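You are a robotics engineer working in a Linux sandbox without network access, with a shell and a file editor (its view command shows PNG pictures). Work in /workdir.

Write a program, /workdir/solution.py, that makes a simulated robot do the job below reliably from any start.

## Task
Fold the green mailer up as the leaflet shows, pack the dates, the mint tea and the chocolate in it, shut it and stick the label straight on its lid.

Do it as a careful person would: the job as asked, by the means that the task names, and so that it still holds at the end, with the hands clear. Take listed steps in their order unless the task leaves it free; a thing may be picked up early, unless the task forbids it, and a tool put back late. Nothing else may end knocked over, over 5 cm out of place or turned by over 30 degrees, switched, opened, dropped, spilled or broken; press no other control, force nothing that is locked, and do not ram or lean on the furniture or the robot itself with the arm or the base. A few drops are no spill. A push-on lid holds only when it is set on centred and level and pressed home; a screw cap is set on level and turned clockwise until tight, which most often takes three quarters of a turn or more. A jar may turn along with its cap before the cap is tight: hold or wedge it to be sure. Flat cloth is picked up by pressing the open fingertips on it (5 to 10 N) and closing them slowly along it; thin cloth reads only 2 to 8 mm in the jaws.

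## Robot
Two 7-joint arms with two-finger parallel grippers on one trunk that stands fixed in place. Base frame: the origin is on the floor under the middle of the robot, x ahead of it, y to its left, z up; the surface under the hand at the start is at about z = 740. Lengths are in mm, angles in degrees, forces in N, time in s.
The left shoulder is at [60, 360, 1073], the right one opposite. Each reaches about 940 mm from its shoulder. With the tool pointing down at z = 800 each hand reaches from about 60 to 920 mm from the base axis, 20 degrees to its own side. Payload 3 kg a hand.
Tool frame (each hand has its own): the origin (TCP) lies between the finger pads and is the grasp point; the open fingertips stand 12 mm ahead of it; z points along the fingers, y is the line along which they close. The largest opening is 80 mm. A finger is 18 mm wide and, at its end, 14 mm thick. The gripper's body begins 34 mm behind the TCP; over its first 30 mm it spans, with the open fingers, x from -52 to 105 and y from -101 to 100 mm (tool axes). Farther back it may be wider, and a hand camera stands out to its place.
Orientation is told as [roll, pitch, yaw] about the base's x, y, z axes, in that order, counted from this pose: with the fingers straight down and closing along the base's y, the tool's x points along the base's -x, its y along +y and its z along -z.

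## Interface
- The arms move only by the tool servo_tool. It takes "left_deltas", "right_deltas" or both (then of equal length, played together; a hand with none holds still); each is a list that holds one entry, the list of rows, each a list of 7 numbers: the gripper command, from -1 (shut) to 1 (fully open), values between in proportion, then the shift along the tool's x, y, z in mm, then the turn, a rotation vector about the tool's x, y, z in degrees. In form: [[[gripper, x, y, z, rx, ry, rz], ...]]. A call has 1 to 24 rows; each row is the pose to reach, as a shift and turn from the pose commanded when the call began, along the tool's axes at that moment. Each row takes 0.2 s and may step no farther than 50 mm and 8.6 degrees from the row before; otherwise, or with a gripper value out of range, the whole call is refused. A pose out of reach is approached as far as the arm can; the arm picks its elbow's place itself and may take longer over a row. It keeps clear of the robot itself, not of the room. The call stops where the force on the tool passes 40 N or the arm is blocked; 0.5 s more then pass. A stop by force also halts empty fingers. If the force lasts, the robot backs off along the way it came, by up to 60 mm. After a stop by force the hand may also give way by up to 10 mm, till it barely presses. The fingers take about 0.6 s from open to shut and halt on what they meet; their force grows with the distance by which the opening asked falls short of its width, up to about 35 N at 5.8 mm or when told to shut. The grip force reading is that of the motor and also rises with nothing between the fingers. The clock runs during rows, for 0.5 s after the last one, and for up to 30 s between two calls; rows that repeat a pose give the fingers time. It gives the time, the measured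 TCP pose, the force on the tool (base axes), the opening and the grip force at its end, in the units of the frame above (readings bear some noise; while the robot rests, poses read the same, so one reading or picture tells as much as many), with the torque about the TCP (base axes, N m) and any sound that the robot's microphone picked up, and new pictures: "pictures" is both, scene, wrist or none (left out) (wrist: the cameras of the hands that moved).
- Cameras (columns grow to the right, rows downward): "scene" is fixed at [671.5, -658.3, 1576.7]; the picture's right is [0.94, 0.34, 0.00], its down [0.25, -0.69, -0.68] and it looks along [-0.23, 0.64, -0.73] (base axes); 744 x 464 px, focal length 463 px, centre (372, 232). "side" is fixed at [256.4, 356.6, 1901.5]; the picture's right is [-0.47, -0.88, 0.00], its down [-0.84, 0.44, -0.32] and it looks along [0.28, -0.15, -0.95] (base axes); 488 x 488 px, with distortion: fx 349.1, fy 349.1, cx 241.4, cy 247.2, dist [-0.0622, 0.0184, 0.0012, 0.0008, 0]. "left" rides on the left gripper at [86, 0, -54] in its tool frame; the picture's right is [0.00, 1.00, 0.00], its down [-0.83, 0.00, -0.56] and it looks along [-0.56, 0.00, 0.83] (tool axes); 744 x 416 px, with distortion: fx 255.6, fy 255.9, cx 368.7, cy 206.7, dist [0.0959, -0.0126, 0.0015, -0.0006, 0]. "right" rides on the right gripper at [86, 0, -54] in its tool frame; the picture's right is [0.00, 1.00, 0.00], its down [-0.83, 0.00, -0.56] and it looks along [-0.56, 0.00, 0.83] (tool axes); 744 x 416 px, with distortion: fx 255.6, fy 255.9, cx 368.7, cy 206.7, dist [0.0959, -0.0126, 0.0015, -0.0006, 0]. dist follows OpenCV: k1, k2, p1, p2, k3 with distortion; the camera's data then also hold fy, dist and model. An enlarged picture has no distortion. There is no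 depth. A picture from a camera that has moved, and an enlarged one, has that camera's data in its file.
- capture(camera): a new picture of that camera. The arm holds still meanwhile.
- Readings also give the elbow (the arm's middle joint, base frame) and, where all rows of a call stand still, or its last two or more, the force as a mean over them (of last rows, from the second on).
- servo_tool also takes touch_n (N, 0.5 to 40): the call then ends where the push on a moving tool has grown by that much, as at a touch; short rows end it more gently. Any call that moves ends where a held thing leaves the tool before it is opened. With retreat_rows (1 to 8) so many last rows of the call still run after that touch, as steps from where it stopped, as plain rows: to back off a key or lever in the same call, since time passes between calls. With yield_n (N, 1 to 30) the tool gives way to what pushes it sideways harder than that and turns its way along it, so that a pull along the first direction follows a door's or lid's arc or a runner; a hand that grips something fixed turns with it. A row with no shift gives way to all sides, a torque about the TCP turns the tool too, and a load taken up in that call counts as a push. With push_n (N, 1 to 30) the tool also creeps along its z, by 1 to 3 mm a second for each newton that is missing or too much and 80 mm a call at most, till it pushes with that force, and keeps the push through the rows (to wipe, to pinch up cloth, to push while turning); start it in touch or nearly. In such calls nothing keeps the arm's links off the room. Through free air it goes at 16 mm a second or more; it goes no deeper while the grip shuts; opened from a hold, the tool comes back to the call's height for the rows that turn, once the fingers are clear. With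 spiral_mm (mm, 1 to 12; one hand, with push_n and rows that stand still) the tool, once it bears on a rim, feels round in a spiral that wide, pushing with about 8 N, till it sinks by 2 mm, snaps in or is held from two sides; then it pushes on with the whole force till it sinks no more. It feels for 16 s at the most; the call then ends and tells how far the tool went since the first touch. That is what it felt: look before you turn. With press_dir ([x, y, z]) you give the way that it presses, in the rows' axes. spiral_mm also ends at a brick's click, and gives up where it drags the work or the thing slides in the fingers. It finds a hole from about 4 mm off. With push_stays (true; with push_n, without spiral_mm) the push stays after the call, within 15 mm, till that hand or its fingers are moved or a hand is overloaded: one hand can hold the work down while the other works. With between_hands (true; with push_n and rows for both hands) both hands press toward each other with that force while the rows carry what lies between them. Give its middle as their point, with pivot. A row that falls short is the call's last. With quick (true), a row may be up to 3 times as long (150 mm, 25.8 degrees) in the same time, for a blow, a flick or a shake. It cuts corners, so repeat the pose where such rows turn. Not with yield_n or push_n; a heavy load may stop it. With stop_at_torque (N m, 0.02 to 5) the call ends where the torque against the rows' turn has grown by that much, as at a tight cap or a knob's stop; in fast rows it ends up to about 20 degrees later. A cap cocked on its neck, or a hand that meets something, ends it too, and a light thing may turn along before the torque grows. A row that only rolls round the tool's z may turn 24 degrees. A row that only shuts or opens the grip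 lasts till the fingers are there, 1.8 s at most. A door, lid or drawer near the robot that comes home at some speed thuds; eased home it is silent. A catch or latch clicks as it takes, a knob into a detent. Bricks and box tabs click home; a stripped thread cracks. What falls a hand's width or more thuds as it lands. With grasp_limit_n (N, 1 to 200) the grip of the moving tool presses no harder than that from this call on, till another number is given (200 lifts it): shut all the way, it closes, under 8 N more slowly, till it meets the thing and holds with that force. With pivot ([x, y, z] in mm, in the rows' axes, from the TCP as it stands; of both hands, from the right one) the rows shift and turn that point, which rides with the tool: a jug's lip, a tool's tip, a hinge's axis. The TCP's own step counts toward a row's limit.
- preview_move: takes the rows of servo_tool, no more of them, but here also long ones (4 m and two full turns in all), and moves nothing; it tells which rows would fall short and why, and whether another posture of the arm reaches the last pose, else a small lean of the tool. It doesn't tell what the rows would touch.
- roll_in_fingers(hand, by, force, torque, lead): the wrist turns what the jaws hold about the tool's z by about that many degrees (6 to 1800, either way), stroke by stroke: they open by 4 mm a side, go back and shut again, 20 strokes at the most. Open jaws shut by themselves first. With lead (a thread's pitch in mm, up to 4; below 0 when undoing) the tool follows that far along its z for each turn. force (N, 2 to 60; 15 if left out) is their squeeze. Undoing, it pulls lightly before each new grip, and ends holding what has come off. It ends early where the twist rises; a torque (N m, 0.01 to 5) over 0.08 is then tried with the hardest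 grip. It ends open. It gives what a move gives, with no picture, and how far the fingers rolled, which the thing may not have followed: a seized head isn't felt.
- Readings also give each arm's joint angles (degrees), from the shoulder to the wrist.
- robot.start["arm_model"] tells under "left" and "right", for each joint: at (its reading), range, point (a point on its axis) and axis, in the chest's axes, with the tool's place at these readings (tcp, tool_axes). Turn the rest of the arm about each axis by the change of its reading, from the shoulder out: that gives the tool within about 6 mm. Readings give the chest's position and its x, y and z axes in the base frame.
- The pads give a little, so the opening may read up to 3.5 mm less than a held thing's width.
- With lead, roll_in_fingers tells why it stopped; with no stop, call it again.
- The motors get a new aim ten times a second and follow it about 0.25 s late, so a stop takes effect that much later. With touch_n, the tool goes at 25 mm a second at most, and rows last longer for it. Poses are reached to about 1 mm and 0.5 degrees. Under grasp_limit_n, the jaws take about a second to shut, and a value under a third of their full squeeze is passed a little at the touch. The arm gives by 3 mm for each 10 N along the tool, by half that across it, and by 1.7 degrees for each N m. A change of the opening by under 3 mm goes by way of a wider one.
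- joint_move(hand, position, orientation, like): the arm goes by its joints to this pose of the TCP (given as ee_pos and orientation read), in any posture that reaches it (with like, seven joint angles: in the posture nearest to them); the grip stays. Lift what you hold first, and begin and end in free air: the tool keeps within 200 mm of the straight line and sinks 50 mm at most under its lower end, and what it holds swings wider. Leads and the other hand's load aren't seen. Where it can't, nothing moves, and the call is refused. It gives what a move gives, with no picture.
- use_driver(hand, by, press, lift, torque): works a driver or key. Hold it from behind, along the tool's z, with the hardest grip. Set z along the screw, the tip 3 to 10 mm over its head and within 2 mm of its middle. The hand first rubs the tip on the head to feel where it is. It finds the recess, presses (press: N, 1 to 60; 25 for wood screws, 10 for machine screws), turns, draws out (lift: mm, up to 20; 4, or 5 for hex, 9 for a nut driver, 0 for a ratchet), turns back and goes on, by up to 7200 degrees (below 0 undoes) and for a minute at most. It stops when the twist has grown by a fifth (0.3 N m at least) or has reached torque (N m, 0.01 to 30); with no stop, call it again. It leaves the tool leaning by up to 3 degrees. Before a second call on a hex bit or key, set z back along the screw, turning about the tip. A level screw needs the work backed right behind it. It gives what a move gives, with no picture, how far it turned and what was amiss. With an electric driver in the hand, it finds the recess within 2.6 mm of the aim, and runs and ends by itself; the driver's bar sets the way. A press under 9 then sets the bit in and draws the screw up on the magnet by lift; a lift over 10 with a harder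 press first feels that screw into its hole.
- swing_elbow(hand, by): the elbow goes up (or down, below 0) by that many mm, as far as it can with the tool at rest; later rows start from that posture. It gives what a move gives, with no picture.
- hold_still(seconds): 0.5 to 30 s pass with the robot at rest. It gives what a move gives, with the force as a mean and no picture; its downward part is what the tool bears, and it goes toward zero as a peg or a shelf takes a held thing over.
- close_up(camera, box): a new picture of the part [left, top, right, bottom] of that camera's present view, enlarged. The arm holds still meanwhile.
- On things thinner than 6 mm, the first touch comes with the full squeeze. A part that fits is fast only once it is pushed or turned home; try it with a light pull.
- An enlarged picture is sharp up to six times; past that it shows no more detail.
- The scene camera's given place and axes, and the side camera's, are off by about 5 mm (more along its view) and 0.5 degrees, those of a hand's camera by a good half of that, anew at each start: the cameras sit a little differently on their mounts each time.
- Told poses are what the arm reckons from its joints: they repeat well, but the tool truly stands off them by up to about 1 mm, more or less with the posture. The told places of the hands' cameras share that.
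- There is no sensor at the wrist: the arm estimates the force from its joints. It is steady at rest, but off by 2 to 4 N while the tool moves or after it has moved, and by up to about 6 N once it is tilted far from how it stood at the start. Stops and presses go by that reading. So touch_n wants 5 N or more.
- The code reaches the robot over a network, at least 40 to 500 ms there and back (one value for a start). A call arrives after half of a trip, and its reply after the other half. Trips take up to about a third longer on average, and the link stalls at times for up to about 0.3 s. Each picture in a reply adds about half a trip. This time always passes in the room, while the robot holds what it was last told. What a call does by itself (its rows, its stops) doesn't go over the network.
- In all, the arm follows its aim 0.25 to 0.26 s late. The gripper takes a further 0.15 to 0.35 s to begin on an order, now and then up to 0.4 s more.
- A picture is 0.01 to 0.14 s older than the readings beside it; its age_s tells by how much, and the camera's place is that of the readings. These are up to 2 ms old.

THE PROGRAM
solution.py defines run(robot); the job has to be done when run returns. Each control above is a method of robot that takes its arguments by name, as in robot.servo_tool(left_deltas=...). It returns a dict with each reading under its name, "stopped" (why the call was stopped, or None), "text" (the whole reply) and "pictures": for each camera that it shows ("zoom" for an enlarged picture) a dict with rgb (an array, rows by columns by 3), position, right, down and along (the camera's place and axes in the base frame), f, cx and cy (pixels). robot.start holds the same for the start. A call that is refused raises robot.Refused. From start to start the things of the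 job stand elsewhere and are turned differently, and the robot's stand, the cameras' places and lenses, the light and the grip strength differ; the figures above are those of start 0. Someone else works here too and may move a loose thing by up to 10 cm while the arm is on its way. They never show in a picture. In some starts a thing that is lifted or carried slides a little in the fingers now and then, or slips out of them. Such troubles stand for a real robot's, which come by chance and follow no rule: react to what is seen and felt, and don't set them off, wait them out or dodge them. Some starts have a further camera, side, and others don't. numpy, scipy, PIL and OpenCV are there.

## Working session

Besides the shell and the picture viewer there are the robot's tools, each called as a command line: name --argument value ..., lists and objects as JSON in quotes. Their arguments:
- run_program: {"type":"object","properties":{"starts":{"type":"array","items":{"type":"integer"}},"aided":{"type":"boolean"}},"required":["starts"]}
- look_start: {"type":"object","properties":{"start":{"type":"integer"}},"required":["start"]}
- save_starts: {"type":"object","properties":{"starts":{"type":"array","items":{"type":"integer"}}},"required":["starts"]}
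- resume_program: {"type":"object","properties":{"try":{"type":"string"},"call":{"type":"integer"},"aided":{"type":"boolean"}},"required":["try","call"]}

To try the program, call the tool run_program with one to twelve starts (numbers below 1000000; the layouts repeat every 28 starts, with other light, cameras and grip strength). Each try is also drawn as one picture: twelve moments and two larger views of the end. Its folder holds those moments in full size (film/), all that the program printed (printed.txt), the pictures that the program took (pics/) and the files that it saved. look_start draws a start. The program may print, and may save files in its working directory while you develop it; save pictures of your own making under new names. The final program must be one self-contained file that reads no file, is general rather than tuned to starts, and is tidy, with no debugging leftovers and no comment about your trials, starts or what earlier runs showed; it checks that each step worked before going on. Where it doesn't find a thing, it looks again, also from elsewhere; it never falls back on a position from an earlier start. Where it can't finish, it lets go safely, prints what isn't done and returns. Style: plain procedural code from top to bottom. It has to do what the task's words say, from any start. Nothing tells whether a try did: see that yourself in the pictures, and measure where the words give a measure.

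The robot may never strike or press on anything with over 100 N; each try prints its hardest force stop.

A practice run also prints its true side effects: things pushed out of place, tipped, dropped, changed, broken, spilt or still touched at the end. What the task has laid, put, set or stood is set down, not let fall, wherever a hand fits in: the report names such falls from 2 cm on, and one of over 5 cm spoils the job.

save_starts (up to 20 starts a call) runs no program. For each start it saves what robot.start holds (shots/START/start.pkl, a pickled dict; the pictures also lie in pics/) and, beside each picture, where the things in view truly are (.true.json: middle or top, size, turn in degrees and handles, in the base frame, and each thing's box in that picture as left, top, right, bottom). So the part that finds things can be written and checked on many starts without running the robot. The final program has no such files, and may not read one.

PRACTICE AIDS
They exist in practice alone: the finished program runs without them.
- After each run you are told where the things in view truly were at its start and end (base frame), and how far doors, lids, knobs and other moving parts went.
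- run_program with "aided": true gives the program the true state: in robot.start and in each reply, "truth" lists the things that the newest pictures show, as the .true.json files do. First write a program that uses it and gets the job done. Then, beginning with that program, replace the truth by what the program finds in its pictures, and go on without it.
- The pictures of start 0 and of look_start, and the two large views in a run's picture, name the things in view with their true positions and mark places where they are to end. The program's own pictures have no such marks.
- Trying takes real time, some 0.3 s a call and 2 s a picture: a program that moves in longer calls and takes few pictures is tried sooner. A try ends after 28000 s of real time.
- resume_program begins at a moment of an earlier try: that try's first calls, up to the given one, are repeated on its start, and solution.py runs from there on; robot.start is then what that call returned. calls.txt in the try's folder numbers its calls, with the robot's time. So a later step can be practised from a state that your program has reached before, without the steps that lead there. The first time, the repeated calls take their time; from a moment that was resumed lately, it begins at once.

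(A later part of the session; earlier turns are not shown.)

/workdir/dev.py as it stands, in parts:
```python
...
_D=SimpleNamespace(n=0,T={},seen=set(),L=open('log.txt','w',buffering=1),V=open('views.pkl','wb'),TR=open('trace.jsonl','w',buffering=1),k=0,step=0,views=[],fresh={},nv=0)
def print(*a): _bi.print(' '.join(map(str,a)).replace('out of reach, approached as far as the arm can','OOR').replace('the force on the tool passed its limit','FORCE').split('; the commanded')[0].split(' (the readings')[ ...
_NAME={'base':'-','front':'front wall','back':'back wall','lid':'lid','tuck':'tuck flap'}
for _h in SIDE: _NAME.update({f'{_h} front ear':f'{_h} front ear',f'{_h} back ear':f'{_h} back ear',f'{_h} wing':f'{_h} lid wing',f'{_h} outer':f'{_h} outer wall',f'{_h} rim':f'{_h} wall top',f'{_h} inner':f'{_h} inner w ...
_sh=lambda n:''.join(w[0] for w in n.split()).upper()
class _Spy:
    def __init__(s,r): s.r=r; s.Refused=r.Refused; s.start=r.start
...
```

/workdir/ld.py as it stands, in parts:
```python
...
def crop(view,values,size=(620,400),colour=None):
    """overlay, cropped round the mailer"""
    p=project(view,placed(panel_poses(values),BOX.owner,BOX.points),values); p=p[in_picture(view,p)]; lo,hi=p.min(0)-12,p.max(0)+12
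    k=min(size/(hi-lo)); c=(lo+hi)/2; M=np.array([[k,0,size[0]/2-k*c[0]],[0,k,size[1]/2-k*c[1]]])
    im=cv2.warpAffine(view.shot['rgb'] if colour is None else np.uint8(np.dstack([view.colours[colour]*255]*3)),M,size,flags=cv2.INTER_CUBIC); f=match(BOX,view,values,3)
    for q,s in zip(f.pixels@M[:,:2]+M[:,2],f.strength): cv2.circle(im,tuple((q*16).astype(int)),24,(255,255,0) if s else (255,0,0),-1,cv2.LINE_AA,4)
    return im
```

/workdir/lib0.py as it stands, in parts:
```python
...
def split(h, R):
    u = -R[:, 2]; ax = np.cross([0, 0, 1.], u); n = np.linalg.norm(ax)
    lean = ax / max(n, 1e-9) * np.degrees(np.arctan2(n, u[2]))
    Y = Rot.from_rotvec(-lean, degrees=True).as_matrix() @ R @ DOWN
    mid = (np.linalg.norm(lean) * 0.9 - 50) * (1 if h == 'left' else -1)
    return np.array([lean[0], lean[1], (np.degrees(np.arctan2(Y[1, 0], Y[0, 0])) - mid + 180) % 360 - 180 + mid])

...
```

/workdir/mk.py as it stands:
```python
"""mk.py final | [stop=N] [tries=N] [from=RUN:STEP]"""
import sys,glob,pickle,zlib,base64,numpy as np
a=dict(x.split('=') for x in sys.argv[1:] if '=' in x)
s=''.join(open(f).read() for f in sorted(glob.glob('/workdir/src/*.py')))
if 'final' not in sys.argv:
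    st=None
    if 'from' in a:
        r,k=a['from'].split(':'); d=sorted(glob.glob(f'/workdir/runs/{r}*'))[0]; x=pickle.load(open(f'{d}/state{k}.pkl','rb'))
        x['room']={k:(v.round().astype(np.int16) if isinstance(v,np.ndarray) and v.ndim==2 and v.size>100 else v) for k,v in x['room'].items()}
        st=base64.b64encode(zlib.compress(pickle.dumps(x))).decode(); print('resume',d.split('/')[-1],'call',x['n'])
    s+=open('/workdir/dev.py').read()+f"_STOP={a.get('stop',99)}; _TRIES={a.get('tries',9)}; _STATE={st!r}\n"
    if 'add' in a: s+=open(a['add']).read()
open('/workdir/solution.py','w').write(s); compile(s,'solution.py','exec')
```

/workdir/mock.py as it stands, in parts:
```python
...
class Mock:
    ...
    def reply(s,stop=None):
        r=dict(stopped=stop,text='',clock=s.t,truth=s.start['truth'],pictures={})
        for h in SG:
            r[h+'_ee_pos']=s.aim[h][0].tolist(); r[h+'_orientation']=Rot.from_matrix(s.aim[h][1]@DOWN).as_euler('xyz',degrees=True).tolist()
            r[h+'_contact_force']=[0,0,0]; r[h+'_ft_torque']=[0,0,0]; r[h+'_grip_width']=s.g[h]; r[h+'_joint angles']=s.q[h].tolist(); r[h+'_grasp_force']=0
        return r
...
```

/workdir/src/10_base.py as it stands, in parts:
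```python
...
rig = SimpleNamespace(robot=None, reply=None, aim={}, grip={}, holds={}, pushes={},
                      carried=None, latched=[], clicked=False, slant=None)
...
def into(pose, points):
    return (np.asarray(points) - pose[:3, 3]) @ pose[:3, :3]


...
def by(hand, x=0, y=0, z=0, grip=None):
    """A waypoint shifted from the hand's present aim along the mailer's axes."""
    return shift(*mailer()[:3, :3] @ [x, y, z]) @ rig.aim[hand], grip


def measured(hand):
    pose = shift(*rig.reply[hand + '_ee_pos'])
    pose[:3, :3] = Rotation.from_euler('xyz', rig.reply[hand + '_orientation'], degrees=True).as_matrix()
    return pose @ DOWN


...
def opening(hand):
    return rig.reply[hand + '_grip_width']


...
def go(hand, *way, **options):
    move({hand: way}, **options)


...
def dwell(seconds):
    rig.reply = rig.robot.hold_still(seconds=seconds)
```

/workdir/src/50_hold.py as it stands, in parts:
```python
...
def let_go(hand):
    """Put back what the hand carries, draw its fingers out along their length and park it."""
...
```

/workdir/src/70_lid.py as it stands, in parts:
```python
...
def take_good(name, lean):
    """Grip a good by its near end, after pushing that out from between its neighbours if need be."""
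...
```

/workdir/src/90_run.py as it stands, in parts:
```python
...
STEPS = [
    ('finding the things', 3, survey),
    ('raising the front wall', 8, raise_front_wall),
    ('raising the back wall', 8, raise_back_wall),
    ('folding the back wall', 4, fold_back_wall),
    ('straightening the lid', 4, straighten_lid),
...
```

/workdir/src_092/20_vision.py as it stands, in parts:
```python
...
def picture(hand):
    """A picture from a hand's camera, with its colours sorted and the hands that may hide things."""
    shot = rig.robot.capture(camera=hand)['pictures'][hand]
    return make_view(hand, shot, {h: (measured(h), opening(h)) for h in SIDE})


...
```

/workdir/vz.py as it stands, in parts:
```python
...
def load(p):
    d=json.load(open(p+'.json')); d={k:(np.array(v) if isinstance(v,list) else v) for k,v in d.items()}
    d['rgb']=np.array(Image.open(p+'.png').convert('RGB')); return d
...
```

```bash
cd /workdir && cp -r src src_095 && cp solution.py solution_095.py && ls runs/095_start385322 runs/095_start385322/film; ls runs/095_start385322/pics | tail -50 | tr '\n' ' '; grep -n "" runs/095_start385322/calls.txt | sed -n '345,400p' | cut -c1-170
```

```text
runs/095_start385322:
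calls.txt
film
film.png
pics
printed.txt
solution.py

runs/095_start385322/film:
00_0s.png
01_43s.png
02_79s.png
03_121s.png
04_181s.png
05_270s.png
06_418s.png
07_583s.png
08_763s.png
09_893s.png
10_1050s.png
11_1192s.png
475_left.json 475_left.png 481_left.json 481_left.png 482_right.json 482_right.png 484_left.json 484_left.png 485_right.json 485_right.png 490_left.json 490_left.png 491_right.json 491_right.png 493_left.json 493_left.png 498_left.json 498_left.png 500_left.json 500_left.png 503_left.json 503_left.png 505_left.json 505_left.png 507_left.json 507_left.png 513_left.json 513_left.png 514_right.json 514_right.png 516_left.json 516_left.png 517_right.json 517_right.png 523_left.json 523_left.png 524_right.json 524_right.png 526_left.json 526_left.png 529_left.json 529_left.png 531_left.json 531_left.png 534_left.json 534_left.png 536_left.json 536_left.png 538_left.json 538_left.png 345:345 888.1 s capture
346:346 892.6 s servo_tool
347:347 893.2 s capture
348:348 899.5 s servo_tool
349:349 901.3 s servo_tool
350:350 902.5 s swing_elbow
351:351 904.4 s joint_move
352:352 904.8 s capture
353:353 909.8 s servo_tool
354:354 910.1 s capture
355:355 914.8 s servo_tool
356:356 915.1 s capture
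357:357 919.3 s servo_tool
358:358 919.7 s capture
359:359 922.9 s servo_tool
360:360 923.3 s capture
361:361 925.3 s servo_tool
362:362 926.4 s servo_tool
363:363 930.0 s servo_tool
364:364 933.1 s servo_tool
365:365 937.2 s servo_tool
366:366 937.6 s capture
367:367 938.2 s capture
368:368 944.0 s servo_tool
369:369 944.4 s capture
370:370 945.0 s capture
371:371 947.6 s servo_tool
372:372 949.3 s servo_tool
373:373 950.8 s servo_tool
374:374 952.1 s servo_tool
375:375 954.1 s servo_tool
376:376 954.5 s capture
377:377 955.1 s capture
378:378 959.6 s servo_tool
379:379 960.0 s capture
380:380 966.3 s servo_tool
381:381 968.0 s servo_tool
382:382 968.3 s capture
383:383 973.3 s servo_tool
384:384 973.7 s capture
385:385 978.3 s servo_tool
386:386 978.7 s capture
387:387 982.9 s servo_tool
388:388 983.2 s capture
389:389 986.4 s servo_tool
390:390 986.8 s capture
391:391 988.8 s servo_tool
392:392 989.9 s servo_tool
393:393 993.4 s servo_tool
394:394 996.5 s servo_tool
395:395 1000.6 s servo_tool
396:396 1001.0 s capture
397:397 1001.5 s capture
398:398 1007.3 s servo_tool
399:399 1007.7 s capture
400:400 1008.3 s capture
```

View /workdir/runs/095_start385322/film.png

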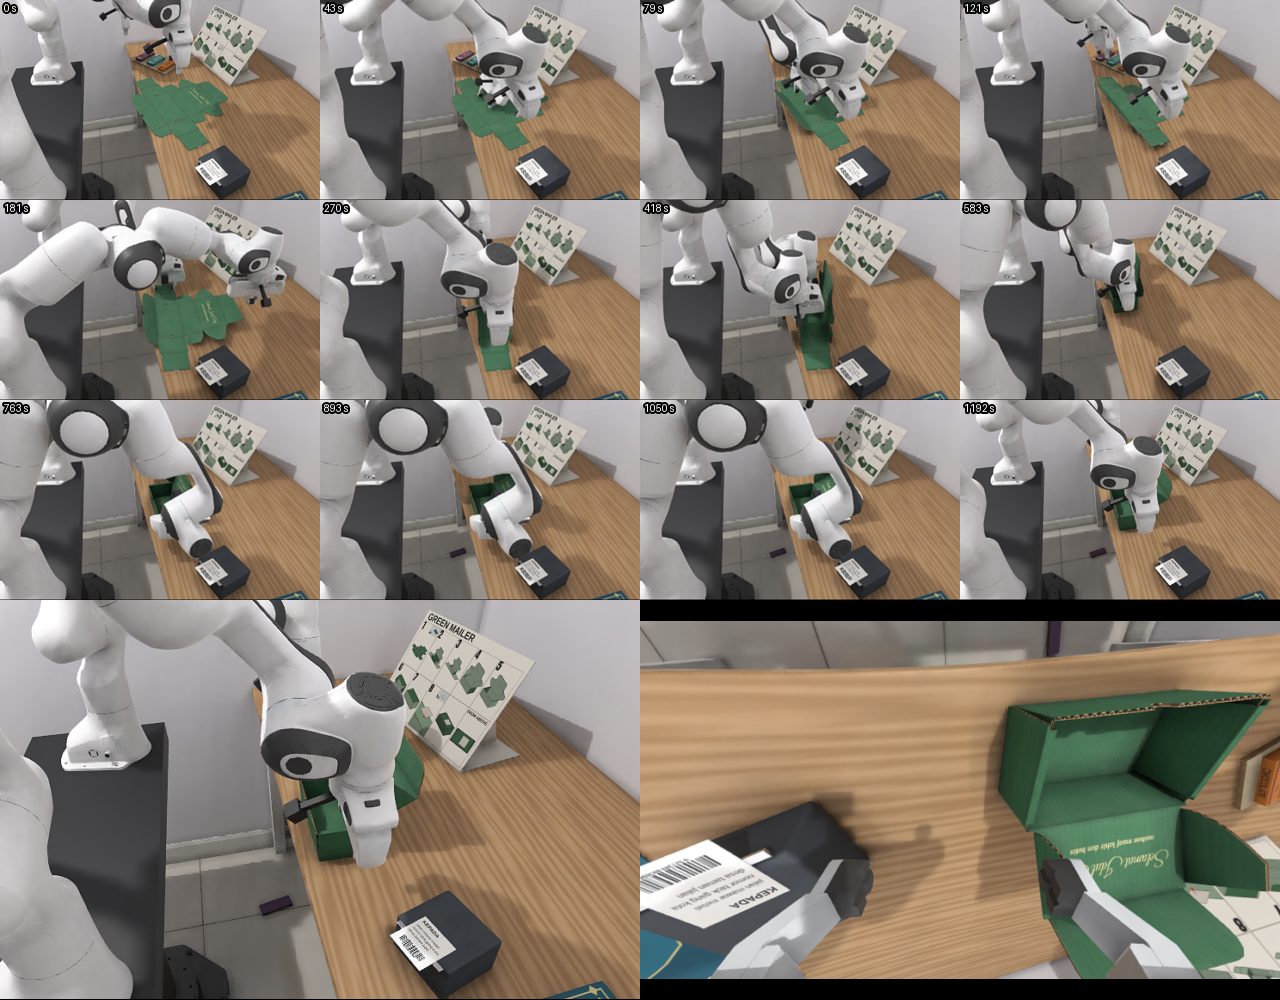

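```bash
cd /workdir && sed -n '296,347p' runs/095_start385322/calls.txt | awk '{printf "%s:%s:%s ", $1,$2,$4}'; echo; ls runs/095_start385322/pics | grep png | tr '\n' ' ' | tail -c 1500; cat runs/095_start385322/pics/475_left.json | head -c 600
```

```text
296:759.4:hold_still 297:762.9:servo_tool 298:768.1:servo_tool 299:768.5:capture 300:769.2:capture 301:773.7:servo_tool 302:776.8:servo_tool 303:782.5:servo_tool 304:784.8:servo_tool 305:789.7:hold_still 306:794.0:servo_tool 307:797.6:servo_tool 308:798.0:capture 309:798.6:capture 310:804.5:servo_tool 311:804.9:capture 312:807.7:servo_tool 313:808.1:capture 314:810.6:servo_tool 315:814.1:servo_tool 316:819.0:servo_tool 317:822.6:servo_tool 318:827.1:servo_tool 319:830.6:servo_tool 320:831.0:capture 321:831.6:capture 322:833.5:servo_tool 323:837.0:servo_tool 324:838.5:servo_tool 325:844.3:servo_tool 326:848.0:servo_tool 327:853.7:servo_tool 328:855.0:servo_tool 329:856.9:servo_tool 330:860.1:servo_tool 331:863.2:servo_tool 332:866.4:servo_tool 333:870.5:servo_tool 334:870.9:capture 335:871.5:capture 336:877.2:servo_tool 337:877.6:capture 338:878.2:capture 339:880.7:servo_tool 340:882.4:servo_tool 341:884.0:servo_tool 342:885.2:servo_tool 343:887.1:servo_tool 344:887.5:capture 345:888.1:capture 346:892.6:servo_tool 347:893.2:capture 
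png 136_left.png 137_right.png 139_left.png 140_right.png 147_left.png 148_right.png 158_left.png 159_right.png 166_left.png 167_right.png 184_left.png 185_right.png 190_left.png 191_right.png 205_left.png 206_left.png 207_right.png 215_left.png 216_right.png 219_left.png 220_right.png 230_left.png 231_right.png 242_left.png 243_right.png 250_left.png 251_right.png 265_left.png 266_right.png 279_right.png 280_left.png 281_right.png 292_left.png 293_right.png 301_left.png 302_right.png 305_left.png 306_right.png 317_left.png 318_right.png 325_left.png 326_right.png 337_left.png 338_right.png 348_left.png 349_right.png 357_left.png 358_right.png 361_left.png 363_left.png 370_left.png 371_right.png 385_left.png 386_right.png 388_left.png 389_right.png 395_left.png 396_right.png 399_left.png 404_left.png 406_left.png 408_left.png 410_left.png 412_left.png 418_left.png 419_right.png 422_left.png 423_right.png 429_left.png 430_right.png 432_left.png 435_left.png 437_left.png 439_left.png 441_left.png 443_left.png 450_left.png 451_right.png 453_left.png 454_right.png 460_left.png 461_right.png 463_left.png 466_left.png 468_left.png 470_left.png 472_left.png 475_left.png 481_left.png 482_right.png 484_left.png 485_right.png 490_left.png 491_right.png 493_left.png 498_left.png 500_left.png 503_left.png 505_left.png 507_left.png 513_left.png 514_right.png 516_left.png 517_right.png 523_left.png 524_right.png 526_left.png 529_left.png 531_left.png 534_left.png 536_left.png 538_left.png {"position": [580.0, 492.3, 1092.5], "right": [0.7271, 0.6865, -0.003], "down": [0.6653, -0.7035, 0.2497], "along": [0.1693, -0.1836, -0.9683], "f": 255.6, "cx": 368.7, "cy": 206.7, "fy": 255.9, "dist": [0.0959, -0.0126, 0.0015, -0.0006, 0], "model": "radial", "age_s": 0.032}
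```

```bash
cd /workdir && python3 - <<'E'
from PIL import Image,ImageDraw
import json
n=['361_left','363_left','370_left','371_right','385_left','386_right']
im=Image.new('RGB',(1488,1248))
for i,k in enumerate(n):
    a=Image.open(f'runs/095_start385322/pics/{k}.png').convert('RGB'); ImageDraw.Draw(a).text((5,5),k,fill='red'); im.paste(a,(i%2*744,i//2*416)); print(k,json.load(open(f'runs/095_start385322/pics/{k}.json'))['position'])
im.save('pics/a.png')
E
```

```text
361_left [439.5, 374.7, 946.6]
363_left [440.8, 370.2, 871.4]
370_left [535.8, 79.6, 942.6]
371_right [532.4, -185.2, 924.8]
385_left [427.3, 165.9, 973.6]
386_right [424.0, -264.3, 966.4]
```

View /workdir/pics/a.png

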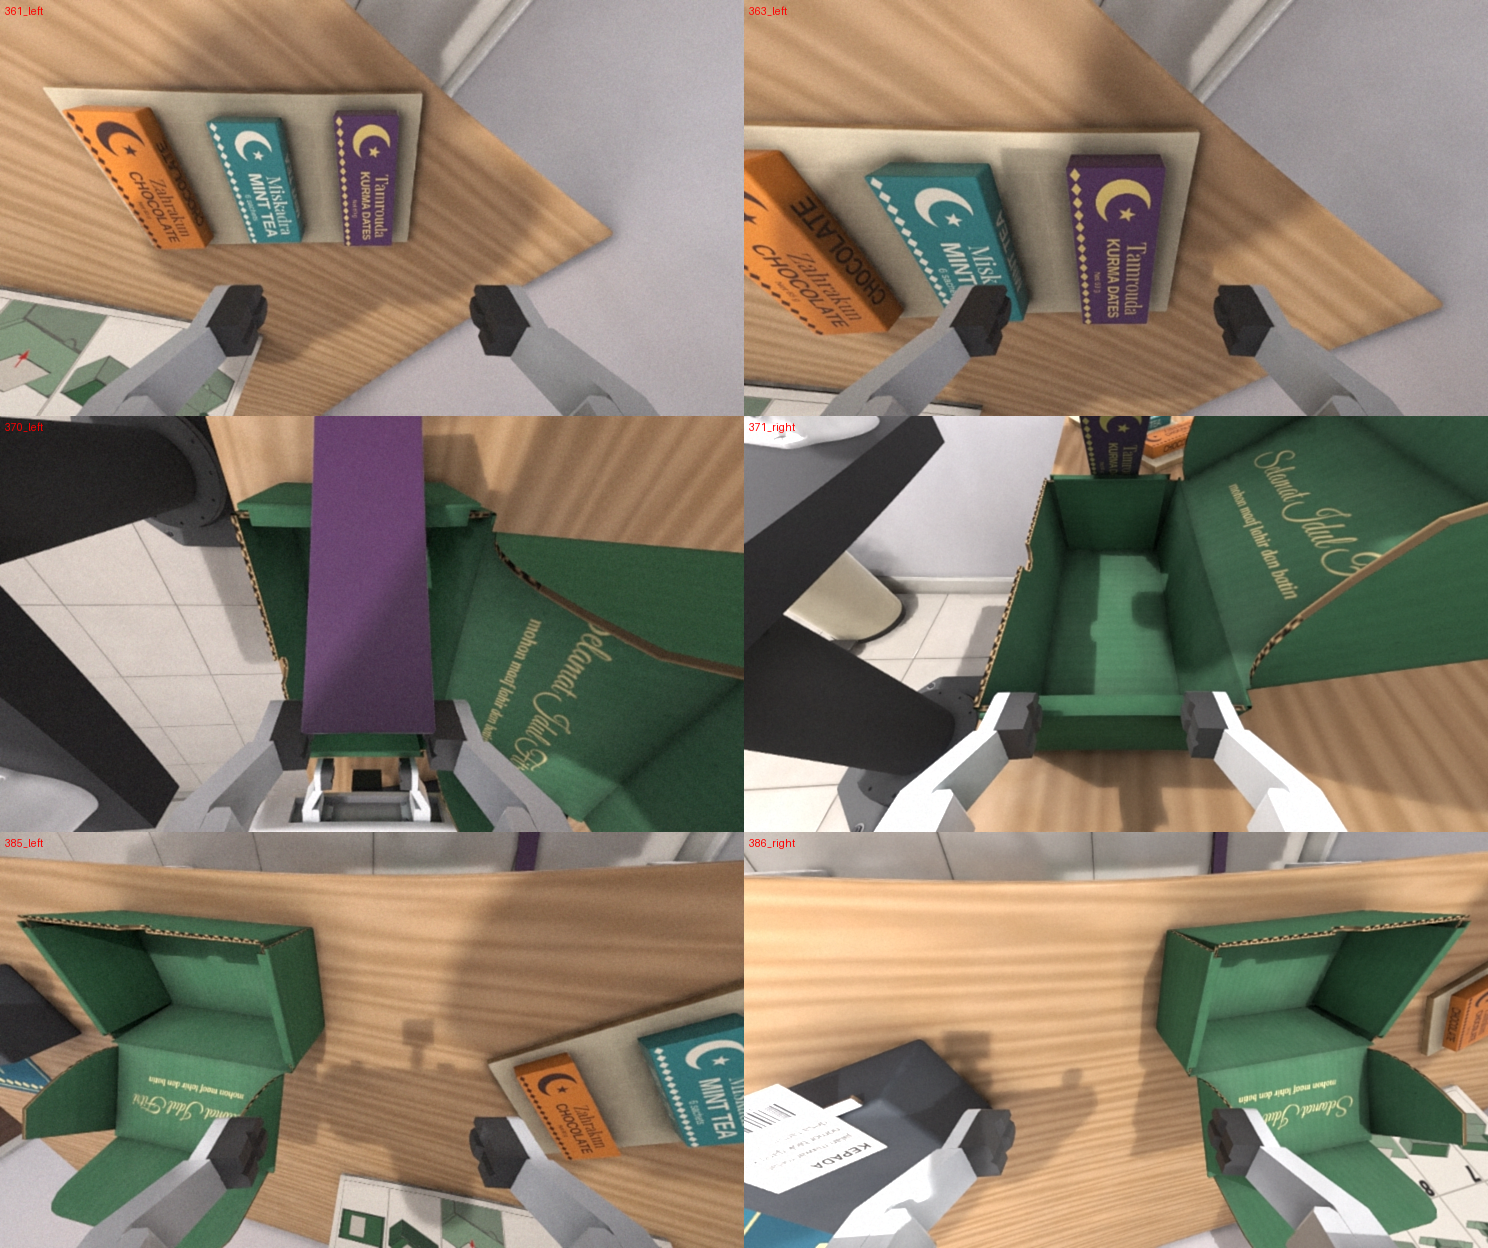

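```bash
cd /workdir; python3 - <<'E'
from PIL import Image,ImageDraw
import json,glob,numpy as np
im=Image.new('RGB',(6*250,6*208)); i=0
for d in sorted(glob.glob('runs/095_*')):
    for f in sorted(glob.glob(d+'/pics/*_left.json')):
        j=json.load(open(f))
        if abs(j['position'][2]-942.6)<2.5 and j['along'][1]<-.5 and int(f.split('/')[-1][:3])>300 and i<36:
            a=Image.open(f[:-4]+'png').convert('RGB').crop((122,0,622,416)).resize((250,208)); ImageDraw.Draw(a).text((5,5),d[-6:]+' '+f.split('/')[-1][:3],fill='red'); im.paste(a,(i%6*250,i//6*208)); i+=1
im.save('pics/a.png')
E
```

```text
(no output)
```

View /workdir/pics/a.png

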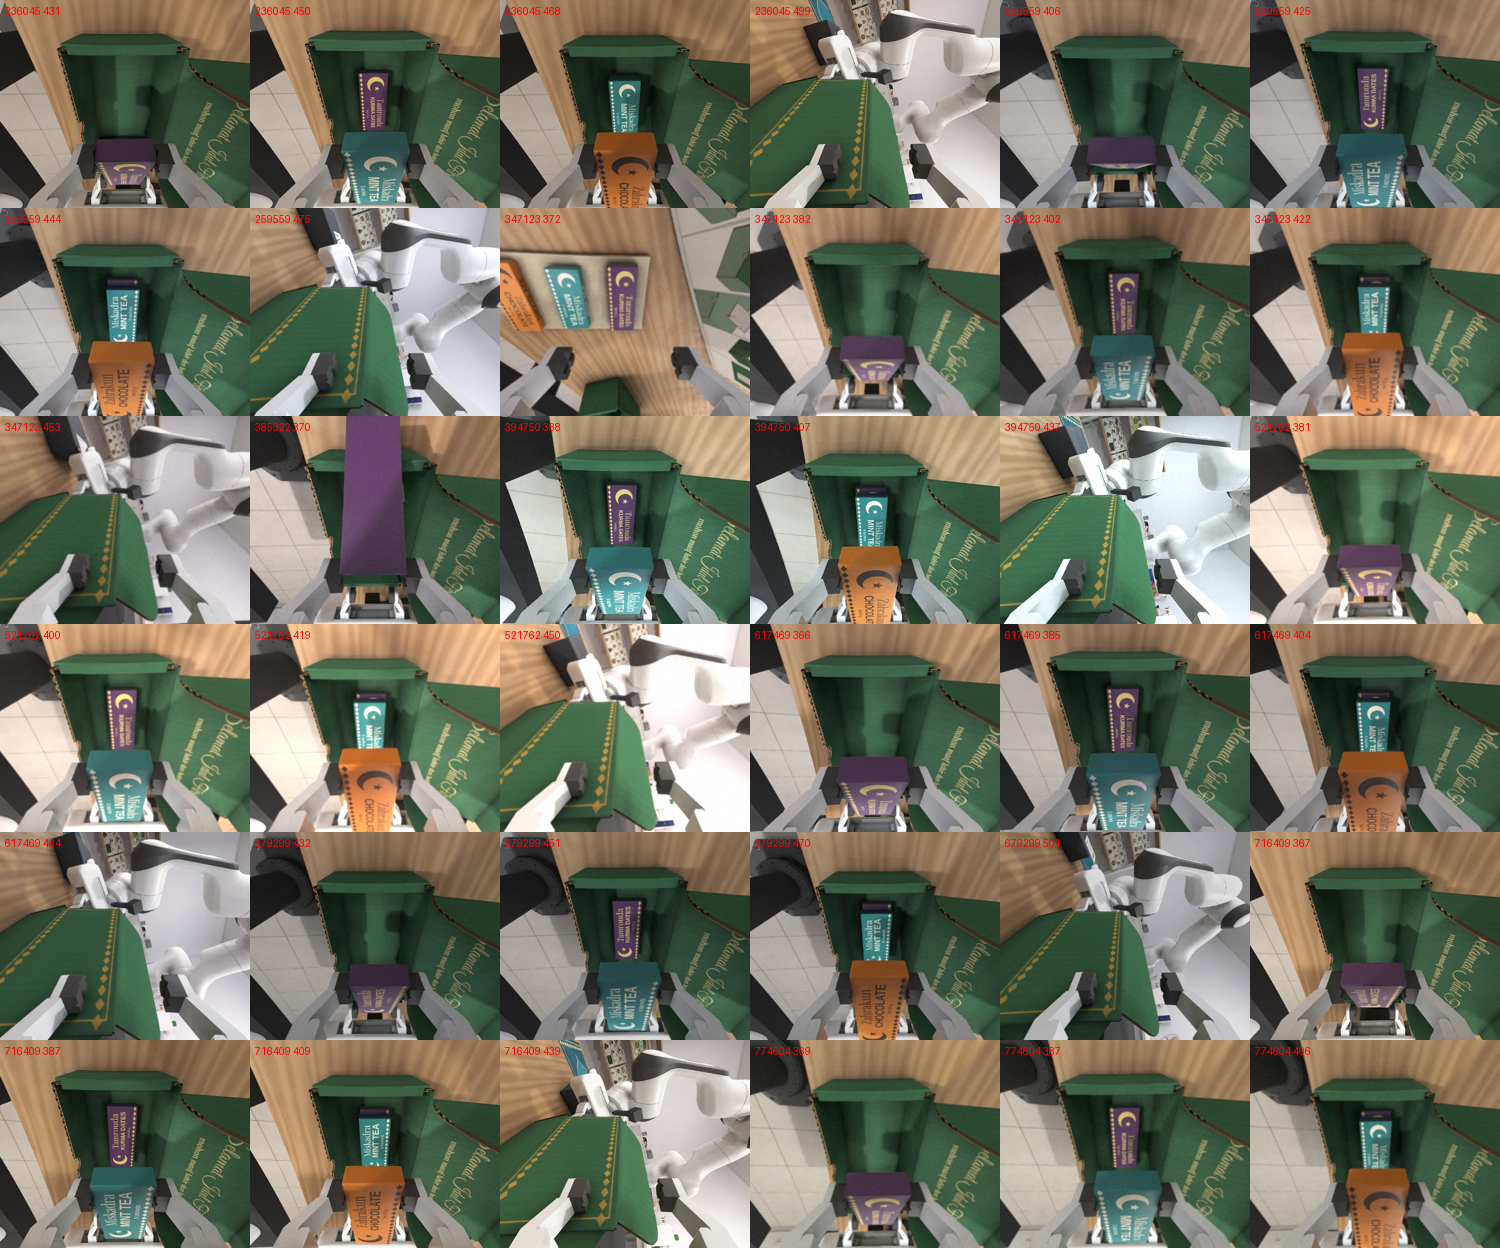

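```bash
cd /workdir && cat > x/t_droop.py <<'E'
def _droop(attempt):
    global GRIP_INSET,SOFT_GRIP
    x=round(_D.T['dates']['centre'][0]); top={529:7,472:9,588:12,583:15}.get(x,7); print('top',top,_D.T['dates'])
    go('left',by('left',grip=0),wait=6); print('strength',rig.reply['left_grasp_force'])
    for name,inset,force,lean in (('dates',26,5,17),('dates',26,6.5,17),('dates',34,5,19),('dates',16,6.5,15),('dates',16,top,15),('mint tea',16,top,6),('chocolate',16,top,0),('dates',16,5,15)):
        GRIP_INSET,SOFT_GRIP=inset,force
        try:
            take_good(name,lean); o=[]
            for k in range(3):
                if k: go('left',by('left',y=120*(2*k-3)),step=20); dwell(3)
                picture('left'); c=into(measured('left'),_D.T[name]['centre']); o.append((round(np.degrees(np.arctan2(c[2]-8,-c[0]))),round(np.hypot(c[0],c[2]-8))))
            print(name,inset,force,lean,o,rig.reply['left_grasp_force'],opening('left'))
        except Setback as e: print(name,inset,force,e)
        SOFT_GRIP=5; let_go('left')
STEPS[1:]=[('droop',1,_droop)]
E
python3 mk.py add=x/t_droop.py
```

```text
(no output)
```

run_program --starts '[385322,259559,716409,617469]' --aided true

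```text
start 385322: the program ran to its end; ended at 498 s after 209 calls; force stops 0; side effects: none; picture: runs/096_start385322/film.png
truly, at the start (base frame, mm): green mailer middle [539.0, -32.0, 741.0], turned -76.0 degrees; dates middle [529.0, 437.0, 757.0], turned 36.0 degrees; green mailer inside top [543.0, -31.0, 743.0], turned -76.0 degrees; mint tea middle [579.0, 369.0, 757.0], turned 36.0 degrees; chocolate middle [630.0, 300.0, 757.0], turned 36.0 degrees; label middle [573.0, -436.0, 815.0], turned -73.0 degrees; green mailer right outer wall middle [574.0, -168.0, 741.0], turned to -0.0 degrees (shut 90.0, open 0.0); green mailer right front ear middle [486.0, -173.0, 741.0], turned to -0.0 degrees (shut 90.0, open 0.0); green mailer front wall middle [454.0, -54.0, 741.0], turned to -0.0 degrees (shut 90.0, open 0.0); green mailer left inner wall middle [485.0, 180.0, 741.0], turned to 0.0 degrees (shut 90.0, open 0.0); green mailer right back ear middle [653.0, -130.0, 741.0], turned to 0.0 degrees (shut 90.0, open 0.0); green mailer right wall top middle [584.0, -206.0, 741.0], turned to 0.0 degrees (shut 90.0, open 0.0); green mailer back wall middle [624.0, -10.0, 741.0], turned to -0.0 degrees (shut 90.0, open 0.0); beige work board middle [579.0, 369.0, 744.0], turned 36.0 degrees; green mailer right inner wall middle [593.0, -244.0, 741.0], turned to 0.0 degrees (shut 90.0, open 0.0); green mailer left wall top middle [494.0, 142.0, 741.0], turned to 0.0 degrees (shut 90.0, open 0.0)
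truly, at the end (base frame, mm): green mailer middle [539.0, -32.0, 741.0], turned -76.0 degrees; dates middle [533.0, 434.0, 757.0], turned 36.0 degrees; green mailer inside top [543.0, -31.0, 743.0], turned -76.0 degrees; mint tea middle [581.0, 368.0, 757.0], turned 36.0 degrees; chocolate middle [630.0, 300.0, 757.0], turned 37.0 degrees; label middle [573.0, -436.0, 815.0], turned -73.0 degrees; green mailer left inner wall middle [485.0, 180.0, 741.0], turned to 0.0 degrees (shut 90.0, open 0.0); green mailer left wall top middle [494.0, 142.0, 741.0], turned to 0.0 degrees (shut 90.0, open 0.0); green mailer left outer wall middle [504.0, 103.0, 741.0], turned to -0.0 degrees (shut 90.0, open 0.0); green mailer right front ear middle [486.0, -173.0, 741.0], turned to -0.0 degrees (shut 90.0, open 0.0); green mailer left front ear middle [425.0, 65.0, 741.0], turned to -0.0 degrees (shut 90.0, open 0.0); green mailer right outer wall middle [574.0, -168.0, 741.0], turned to -0.0 degrees (shut 90.0, open 0.0); green mailer right wall top middle [584.0, -206.0, 741.0], turned to 0.0 degrees (shut 90.0, open 0.0); green mailer left back ear middle [592.0, 108.0, 741.0], turned to 0.0 degrees (shut 90.0, open 0.0); green mailer right inner wall middle [593.0, -244.0, 741.0], turned to 0.0 degrees (shut 90.0, open 0.0); green mailer front wall middle [454.0, -54.0, 741.0], turned to -0.0 degrees (shut 90.0, open 0.0)
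truly, parts that move: green mailer right outer wall turns from 90 (shut) to 0 (open) degrees: -0 at the start, -0 to -0 on the way, -0 at the end; green mailer right front ear turns from 90 (shut) to 0 (open) degrees: -0 at the start, -0 to -0 on the way, -0 at the end; green mailer front wall turns from 90 (shut) to 0 (open) degrees: -0 at the start, -0 to -0 on the way, -0 at the end; green mailer left inner wall turns from 90 (shut) to 0 (open) degrees: 0 at the start, 0 to 0 on the way, 0 at the end; green mailer right back ear turns from 90 (shut) to 0 (open) degrees: 0 at the start, 0 to 0 on the way, 0 at the end; green mailer right wall top turns from 90 (shut) to 0 (open) degrees: 0 at the start, 0 to 0 on the way, 0 at the end; green mailer back wall turns from 90 (shut) to 0 (open) degrees: -0 at the start, -0 to -0 on the way, -0 at the end; green mailer right inner wall turns from 90 (shut) to 0 (open) degrees: 0 at the start, 0 to 0 on the way, 0 at the end

start 259559: the program ran to its end; ended at 405 s after 191 calls; force stops 0; side effects: none; picture: runs/096_start259559/film.png
truly, at the start (base frame, mm): green mailer middle [525.0, -3.0, 741.0], turned -74.0 degrees; dates middle [472.0, 378.0, 757.0], turned 105.0 degrees; green mailer inside top [528.0, -2.0, 743.0], turned -74.0 degrees; mint tea middle [554.0, 401.0, 757.0], turned 105.0 degrees; chocolate middle [636.0, 423.0, 757.0], turned 105.0 degrees; label middle [566.0, -367.0, 815.0], turned -102.0 degrees; green mailer front wall middle [440.0, -27.0, 741.0], turned to -0.0 degrees (shut 90.0, open 0.0); green mailer right front ear middle [475.0, -145.0, 741.0], turned to -0.0 degrees (shut 90.0, open 0.0); green mailer right outer wall middle [563.0, -138.0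, 741.0], turned to -0.0 degrees (shut 90.0, open 0.0); green mailer right wall top middle [574.0, -176.0, 741.0], turned to 0.0 degrees (shut 90.0, open 0.0); green mailer back wall middle [609.0, 21.0, 741.0], turned to -0.0 degrees (shut 90.0, open 0.0); green mailer right back ear middle [641.0, -97.0, 741.0], turned to 0.0 degrees (shut 90.0, open 0.0); green mailer left front ear middle [408.0, 91.0, 741.0], turned to -0.0 degrees (shut 90.0, open 0.0); green mailer right inner wall middle [585.0, -213.0, 741.0], turned to 0.0 degrees (shut 90.0, open 0.0); green mailer left outer wall middle [486.0, 132.0, 741.0], turned to -0.0 degrees (shut 90.0, open 0.0); green mailer left inner wall middle [464.0, 207.0, 741.0], turned to 0.0 degrees (shut 90.0, open 0.0)
truly, at the end (base frame, mm): green mailer middle [525.0, -3.0, 741.0], turned -74.0 degrees; dates middle [450.0, 430.0, 757.0], turned 104.0 degrees; green mailer inside top [528.0, -2.0, 743.0], turned -74.0 degrees; mint tea middle [553.0, 400.0, 757.0], turned 106.0 degrees; chocolate middle [635.0, 423.0, 757.0], turned 106.0 degrees; label middle [566.0, -367.0, 815.0], turned -102.0 degrees; green mailer left inner wall middle [464.0, 207.0, 741.0], turned to 0.0 degrees (shut 90.0, open 0.0); green mailer left wall top middle [475.0, 170.0, 741.0], turned to 0.0 degrees (shut 90.0, open 0.0); green mailer left outer wall middle [486.0, 132.0, 741.0], turned to -0.0 degrees (shut 90.0, open 0.0); green mailer right front ear middle [475.0, -145.0, 741.0], turned to -0.0 degrees (shut 90.0, open 0.0); green mailer left front ear middle [408.0, 91.0, 741.0], turned to -0.0 degrees (shut 90.0, open 0.0); green mailer right outer wall middle [563.0, -138.0, 741.0], turned to -0.0 degrees (shut 90.0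, open 0.0); green mailer right wall top middle [574.0, -176.0, 741.0], turned to 0.0 degrees (shut 90.0, open 0.0); green mailer left back ear middle [574.0, 139.0, 741.0], turned to 0.0 degrees (shut 90.0, open 0.0); green mailer right inner wall middle [585.0, -213.0, 741.0], turned to 0.0 degrees (shut 90.0, open 0.0); green mailer front wall middle [440.0, -27.0, 741.0], turned to -0.0 degrees (shut 90.0, open 0.0)
truly, parts that move: green mailer front wall turns from 90 (shut) to 0 (open) degrees: -0 at the start, -0 to -0 on the way, -0 at the end; green mailer right front ear turns from 90 (shut) to 0 (open) degrees: -0 at the start, -0 to -0 on the way, -0 at the end; green mailer right outer wall turns from 90 (shut) to 0 (open) degrees: -0 at the start, -0 to -0 on the way, -0 at the end; green mailer right wall top turns from 90 (shut) to 0 (open) degrees: 0 at the start, 0 to 0 on the way, 0 at the end; green mailer back wall turns from 90 (shut) to 0 (open) degrees: -0 at the start, -0 to -0 on the way, -0 at the end; green mailer right back ear turns from 90 (shut) to 0 (open) degrees: 0 at the start, 0 to 0 on the way, 0 at the end; green mailer left front ear turns from 90 (shut) to 0 (open) degrees: -0 at the start, -0 to -0 on the way, -0 at the end; green mailer right inner wall turns from 90 (shut) to 0 (open) degrees: 0 at the start, 0 to 0 on the way, 0 at the end

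start 716409: the program ran to its end; ended at 408 s after 194 calls; force stops 0; side effects: none; picture: runs/096_start716409/film.png
truly, at the start (base frame, mm): green mailer middle [429.0, 51.0, 741.0], turned -73.0 degrees; dates middle [588.0, 315.0, 757.0], turned -164.0 degrees; green mailer inside top [433.0, 52.0, 743.0], turned -73.0 degrees; mint tea middle [565.0, 397.0, 757.0], turned -164.0 degrees; chocolate middle [541.0, 478.0, 757.0], turned -164.0 degrees; label middle [449.0, -333.0, 815.0], turned -82.0 degrees; beige work board middle [565.0, 397.0, 744.0], turned -164.0 degrees; green mailer right outer wall middle [471.0, -83.0, 741.0], turned to -0.0 degrees (shut 90.0, open 0.0); green mailer right wall top middle [483.0, -121.0, 741.0], turned to 0.0 degrees (shut 90.0, open 0.0); green mailer right back ear middle [548.0, -41.0, 741.0], turned to 0.0 degrees (shut 90.0, open 0.0); green mailer right inner wall middle [494.0, -158.0, 741.0], turned to 0.0 degrees (shut 90.0, open 0.0); green mailer right front ear middle [383.0, -92.0, 741.0], turned to -0.0 degrees (shut 90.0, open 0.0); green mailer back wall middle [514.0, 77.0, 741.0], turned to -0.0 degrees (shut 90.0, open 0.0); green mailer right lid wing middle [630.0, -11.0, 741.0], turned to 0.0 degrees (shut 90.0, open 0.0); green mailer front wall middle [346.0, 25.0, 741.0], turned to -0.0 degrees (shut 90.0, open 0.0); green mailer left lid wing middle [560.0, 216.0, 741.0], turned to 0.0 degrees (shut 90.0, open 0.0)
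truly, at the end (base frame, mm): green mailer middle [429.0, 51.0, 741.0], turned -73.0 degrees; dates middle [592.0, 308.0, 757.0], turned -164.0 degrees; green mailer inside top [433.0, 52.0, 743.0], turned -73.0 degrees; mint tea middle [565.0, 396.0, 757.0], turned -164.0 degrees; chocolate middle [542.0, 478.0, 757.0], turned -164.0 degrees; label middle [449.0, -333.0, 815.0], turned -82.0 degrees; green mailer left wall top middle [376.0, 223.0, 741.0], turned to 0.0 degrees (shut 90.0, open 0.0); green mailer left inner wall middle [365.0, 260.0, 741.0], turned to 0.0 degrees (shut 90.0, open 0.0); green mailer left outer wall middle [388.0, 185.0, 741.0], turned to -0.0 degrees (shut 90.0, open 0.0); green mailer right wall top middle [483.0, -121.0, 741.0], turned to 0.0 degrees (shut 90.0, open 0.0); green mailer right front ear middle [383.0, -92.0, 741.0], turned to -0.0 degrees (shut 90.0, open 0.0); green mailer left front ear middle [310.0, 143.0, 741.0], turned to -0.0 degrees (shut 90.0, open 0.0); green mailer right outer wall middle [471.0, -83.0, 741.0], turned to -0.0 degrees (shut 90.0, open 0.0); green mailer right inner wall middle [494.0, -158.0, 741.0], turned to 0.0 degrees (shut 90.0, open 0.0); green mailer left back ear middle [476.0, 194.0, 741.0], turned to 0.0 degrees (shut 90.0, open 0.0); green mailer right back ear middle [548.0, -41.0, 741.0], turned to 0.0 degrees (shut 90.0, open 0.0)
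truly, parts that move: green mailer right outer wall turns from 90 (shut) to 0 (open) degrees: -0 at the start, -0 to -0 on the way, -0 at the end; green mailer right wall top turns from 90 (shut) to 0 (open) degrees: 0 at the start, 0 to 0 on the way, 0 at the end; green mailer right back ear turns from 90 (shut) to 0 (open) degrees: 0 at the start, 0 to 0 on the way, 0 at the end; green mailer right inner wall turns from 90 (shut) to 0 (open) degrees: 0 at the start, 0 to 0 on the way, 0 at the end; green mailer right front ear turns from 90 (shut) to 0 (open) degrees: -0 at the start, -0 to -0 on the way, -0 at the end; green mailer back wall turns from 90 (shut) to 0 (open) degrees: -0 at the start, -0 to -0 on the way, -0 at the end; green mailer right lid wing turns from 90 (shut) to 0 (open) degrees: 0 at the start, 0 to 0 on the way, 0 at the end; green mailer front wall turns from 90 (shut) to 0 (open) degrees: -0 at the start, -0 to -0 on the way, -0 at the end

start 617469: the program ran to its end; ended at 404 s after 190 calls; force stops 0; side effects: none; picture: runs/096_start617469/film.png
truly, at the start (base frame, mm): green mailer middle [556.0, 11.0, 741.0], turned -118.0 degrees; dates middle [583.0, 441.0, 757.0], turned -32.0 degrees; green mailer inside top [559.0, 9.0, 743.0], turned -118.0 degrees; mint tea middle [537.0, 369.0, 757.0], turned -32.0 degrees; chocolate middle [492.0, 297.0, 757.0], turned -32.0 degrees; label middle [538.0, -418.0, 815.0], turned -110.0 degrees; green mailer right front ear middle [422.0, -58.0, 741.0], turned to -0.0 degrees (shut 90.0, open 0.0); green mailer right outer wall middle [491.0, -113.0, 741.0], turned to -0.0 degrees (shut 90.0, open 0.0); green mailer right wall top middle [472.0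, -148.0, 741.0], turned to 0.0 degrees (shut 90.0, open 0.0); green mailer right inner wall middle [454.0, -183.0, 741.0], turned to 0.0 degrees (shut 90.0, open 0.0); green mailer front wall middle [478.0, 52.0, 741.0], turned to -0.0 degrees (shut 90.0, open 0.0); beige work board middle [537.0, 369.0, 744.0], turned -32.0 degrees; green mailer right back ear middle [575.0, -138.0, 741.0], turned to 0.0 degrees (shut 90.0, open 0.0); green mailer back wall middle [634.0, -30.0, 741.0], turned to -0.0 degrees (shut 90.0, open 0.0); green mailer left front ear middle [536.0, 160.0, 741.0], turned to -0.0 degrees (shut 90.0, open 0.0); green mailer right lid wing middle [654.0, -174.0, 741.0], turned to 0.0 degrees (shut 90.0, open 0.0)
truly, at the end (base frame, mm): green mailer middle [556.0, 11.0, 741.0], turned -118.0 degrees; dates middle [586.0, 446.0, 757.0], turned -32.0 degrees; green mailer inside top [559.0, 9.0, 743.0], turned -118.0 degrees; mint tea middle [537.0, 369.0, 757.0], turned -32.0 degrees; chocolate middle [492.0, 297.0, 757.0], turned -32.0 degrees; label middle [538.0, -418.0, 815.0], turned -110.0 degrees; green mailer left wall top middle [639.0, 171.0, 741.0], turned to 0.0 degrees (shut 90.0, open 0.0); green mailer left inner wall middle [657.0, 205.0, 741.0], turned to 0.0 degrees (shut 90.0, open 0.0); green mailer left outer wall middle [620.0, 135.0, 741.0], turned to -0.0 degrees (shut 90.0, open 0.0); green mailer left front ear middle [536.0, 160.0, 741.0], turned to -0.0 degrees (shut 90.0, open 0.0); green mailer right outer wall middle [491.0, -113.0, 741.0], turned to -0.0 degrees (shut 90.0, open 0.0); green mailer right wall top middle [472.0, -148.0, 741.0], turned to 0.0 degrees (shut 90.0, open 0.0); green mailer right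 back ear middle [575.0, -138.0, 741.0], turned to 0.0 degrees (shut 90.0, open 0.0); green mailer right inner wall middle [454.0, -183.0, 741.0], turned to 0.0 degrees (shut 90.0, open 0.0); leaflet middle [802.0, 299.0, 873.0], turned -83.0 degrees; green mailer left back ear middle [689.0, 80.0, 741.0], turned to 0.0 degrees (shut 90.0, open 0.0)
truly, parts that move: green mailer right front ear turns from 90 (shut) to 0 (open) degrees: -0 at the start, -0 to -0 on the way, -0 at the end; green mailer right outer wall turns from 90 (shut) to 0 (open) degrees: -0 at the start, -0 to -0 on the way, -0 at the end; green mailer right wall top turns from 90 (shut) to 0 (open) degrees: 0 at the start, 0 to 0 on the way, 0 at the end; green mailer right inner wall turns from 90 (shut) to 0 (open) degrees: 0 at the start, 0 to 0 on the way, 0 at the end; green mailer front wall turns from 90 (shut) to 0 (open) degrees: -0 at the start, -0 to -0 on the way, -0 at the end; green mailer right back ear turns from 90 (shut) to 0 (open) degrees: 0 at the start, 0 to 0 on the way, 0 at the end; green mailer back wall turns from 90 (shut) to 0 (open) degrees: -0 at the start, -0 to -0 on the way, -0 at the end; green mailer left front ear turns from 90 (shut) to 0 (open) degrees: -0 at the start, -0 to -0 on the way, -0 at the end
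```

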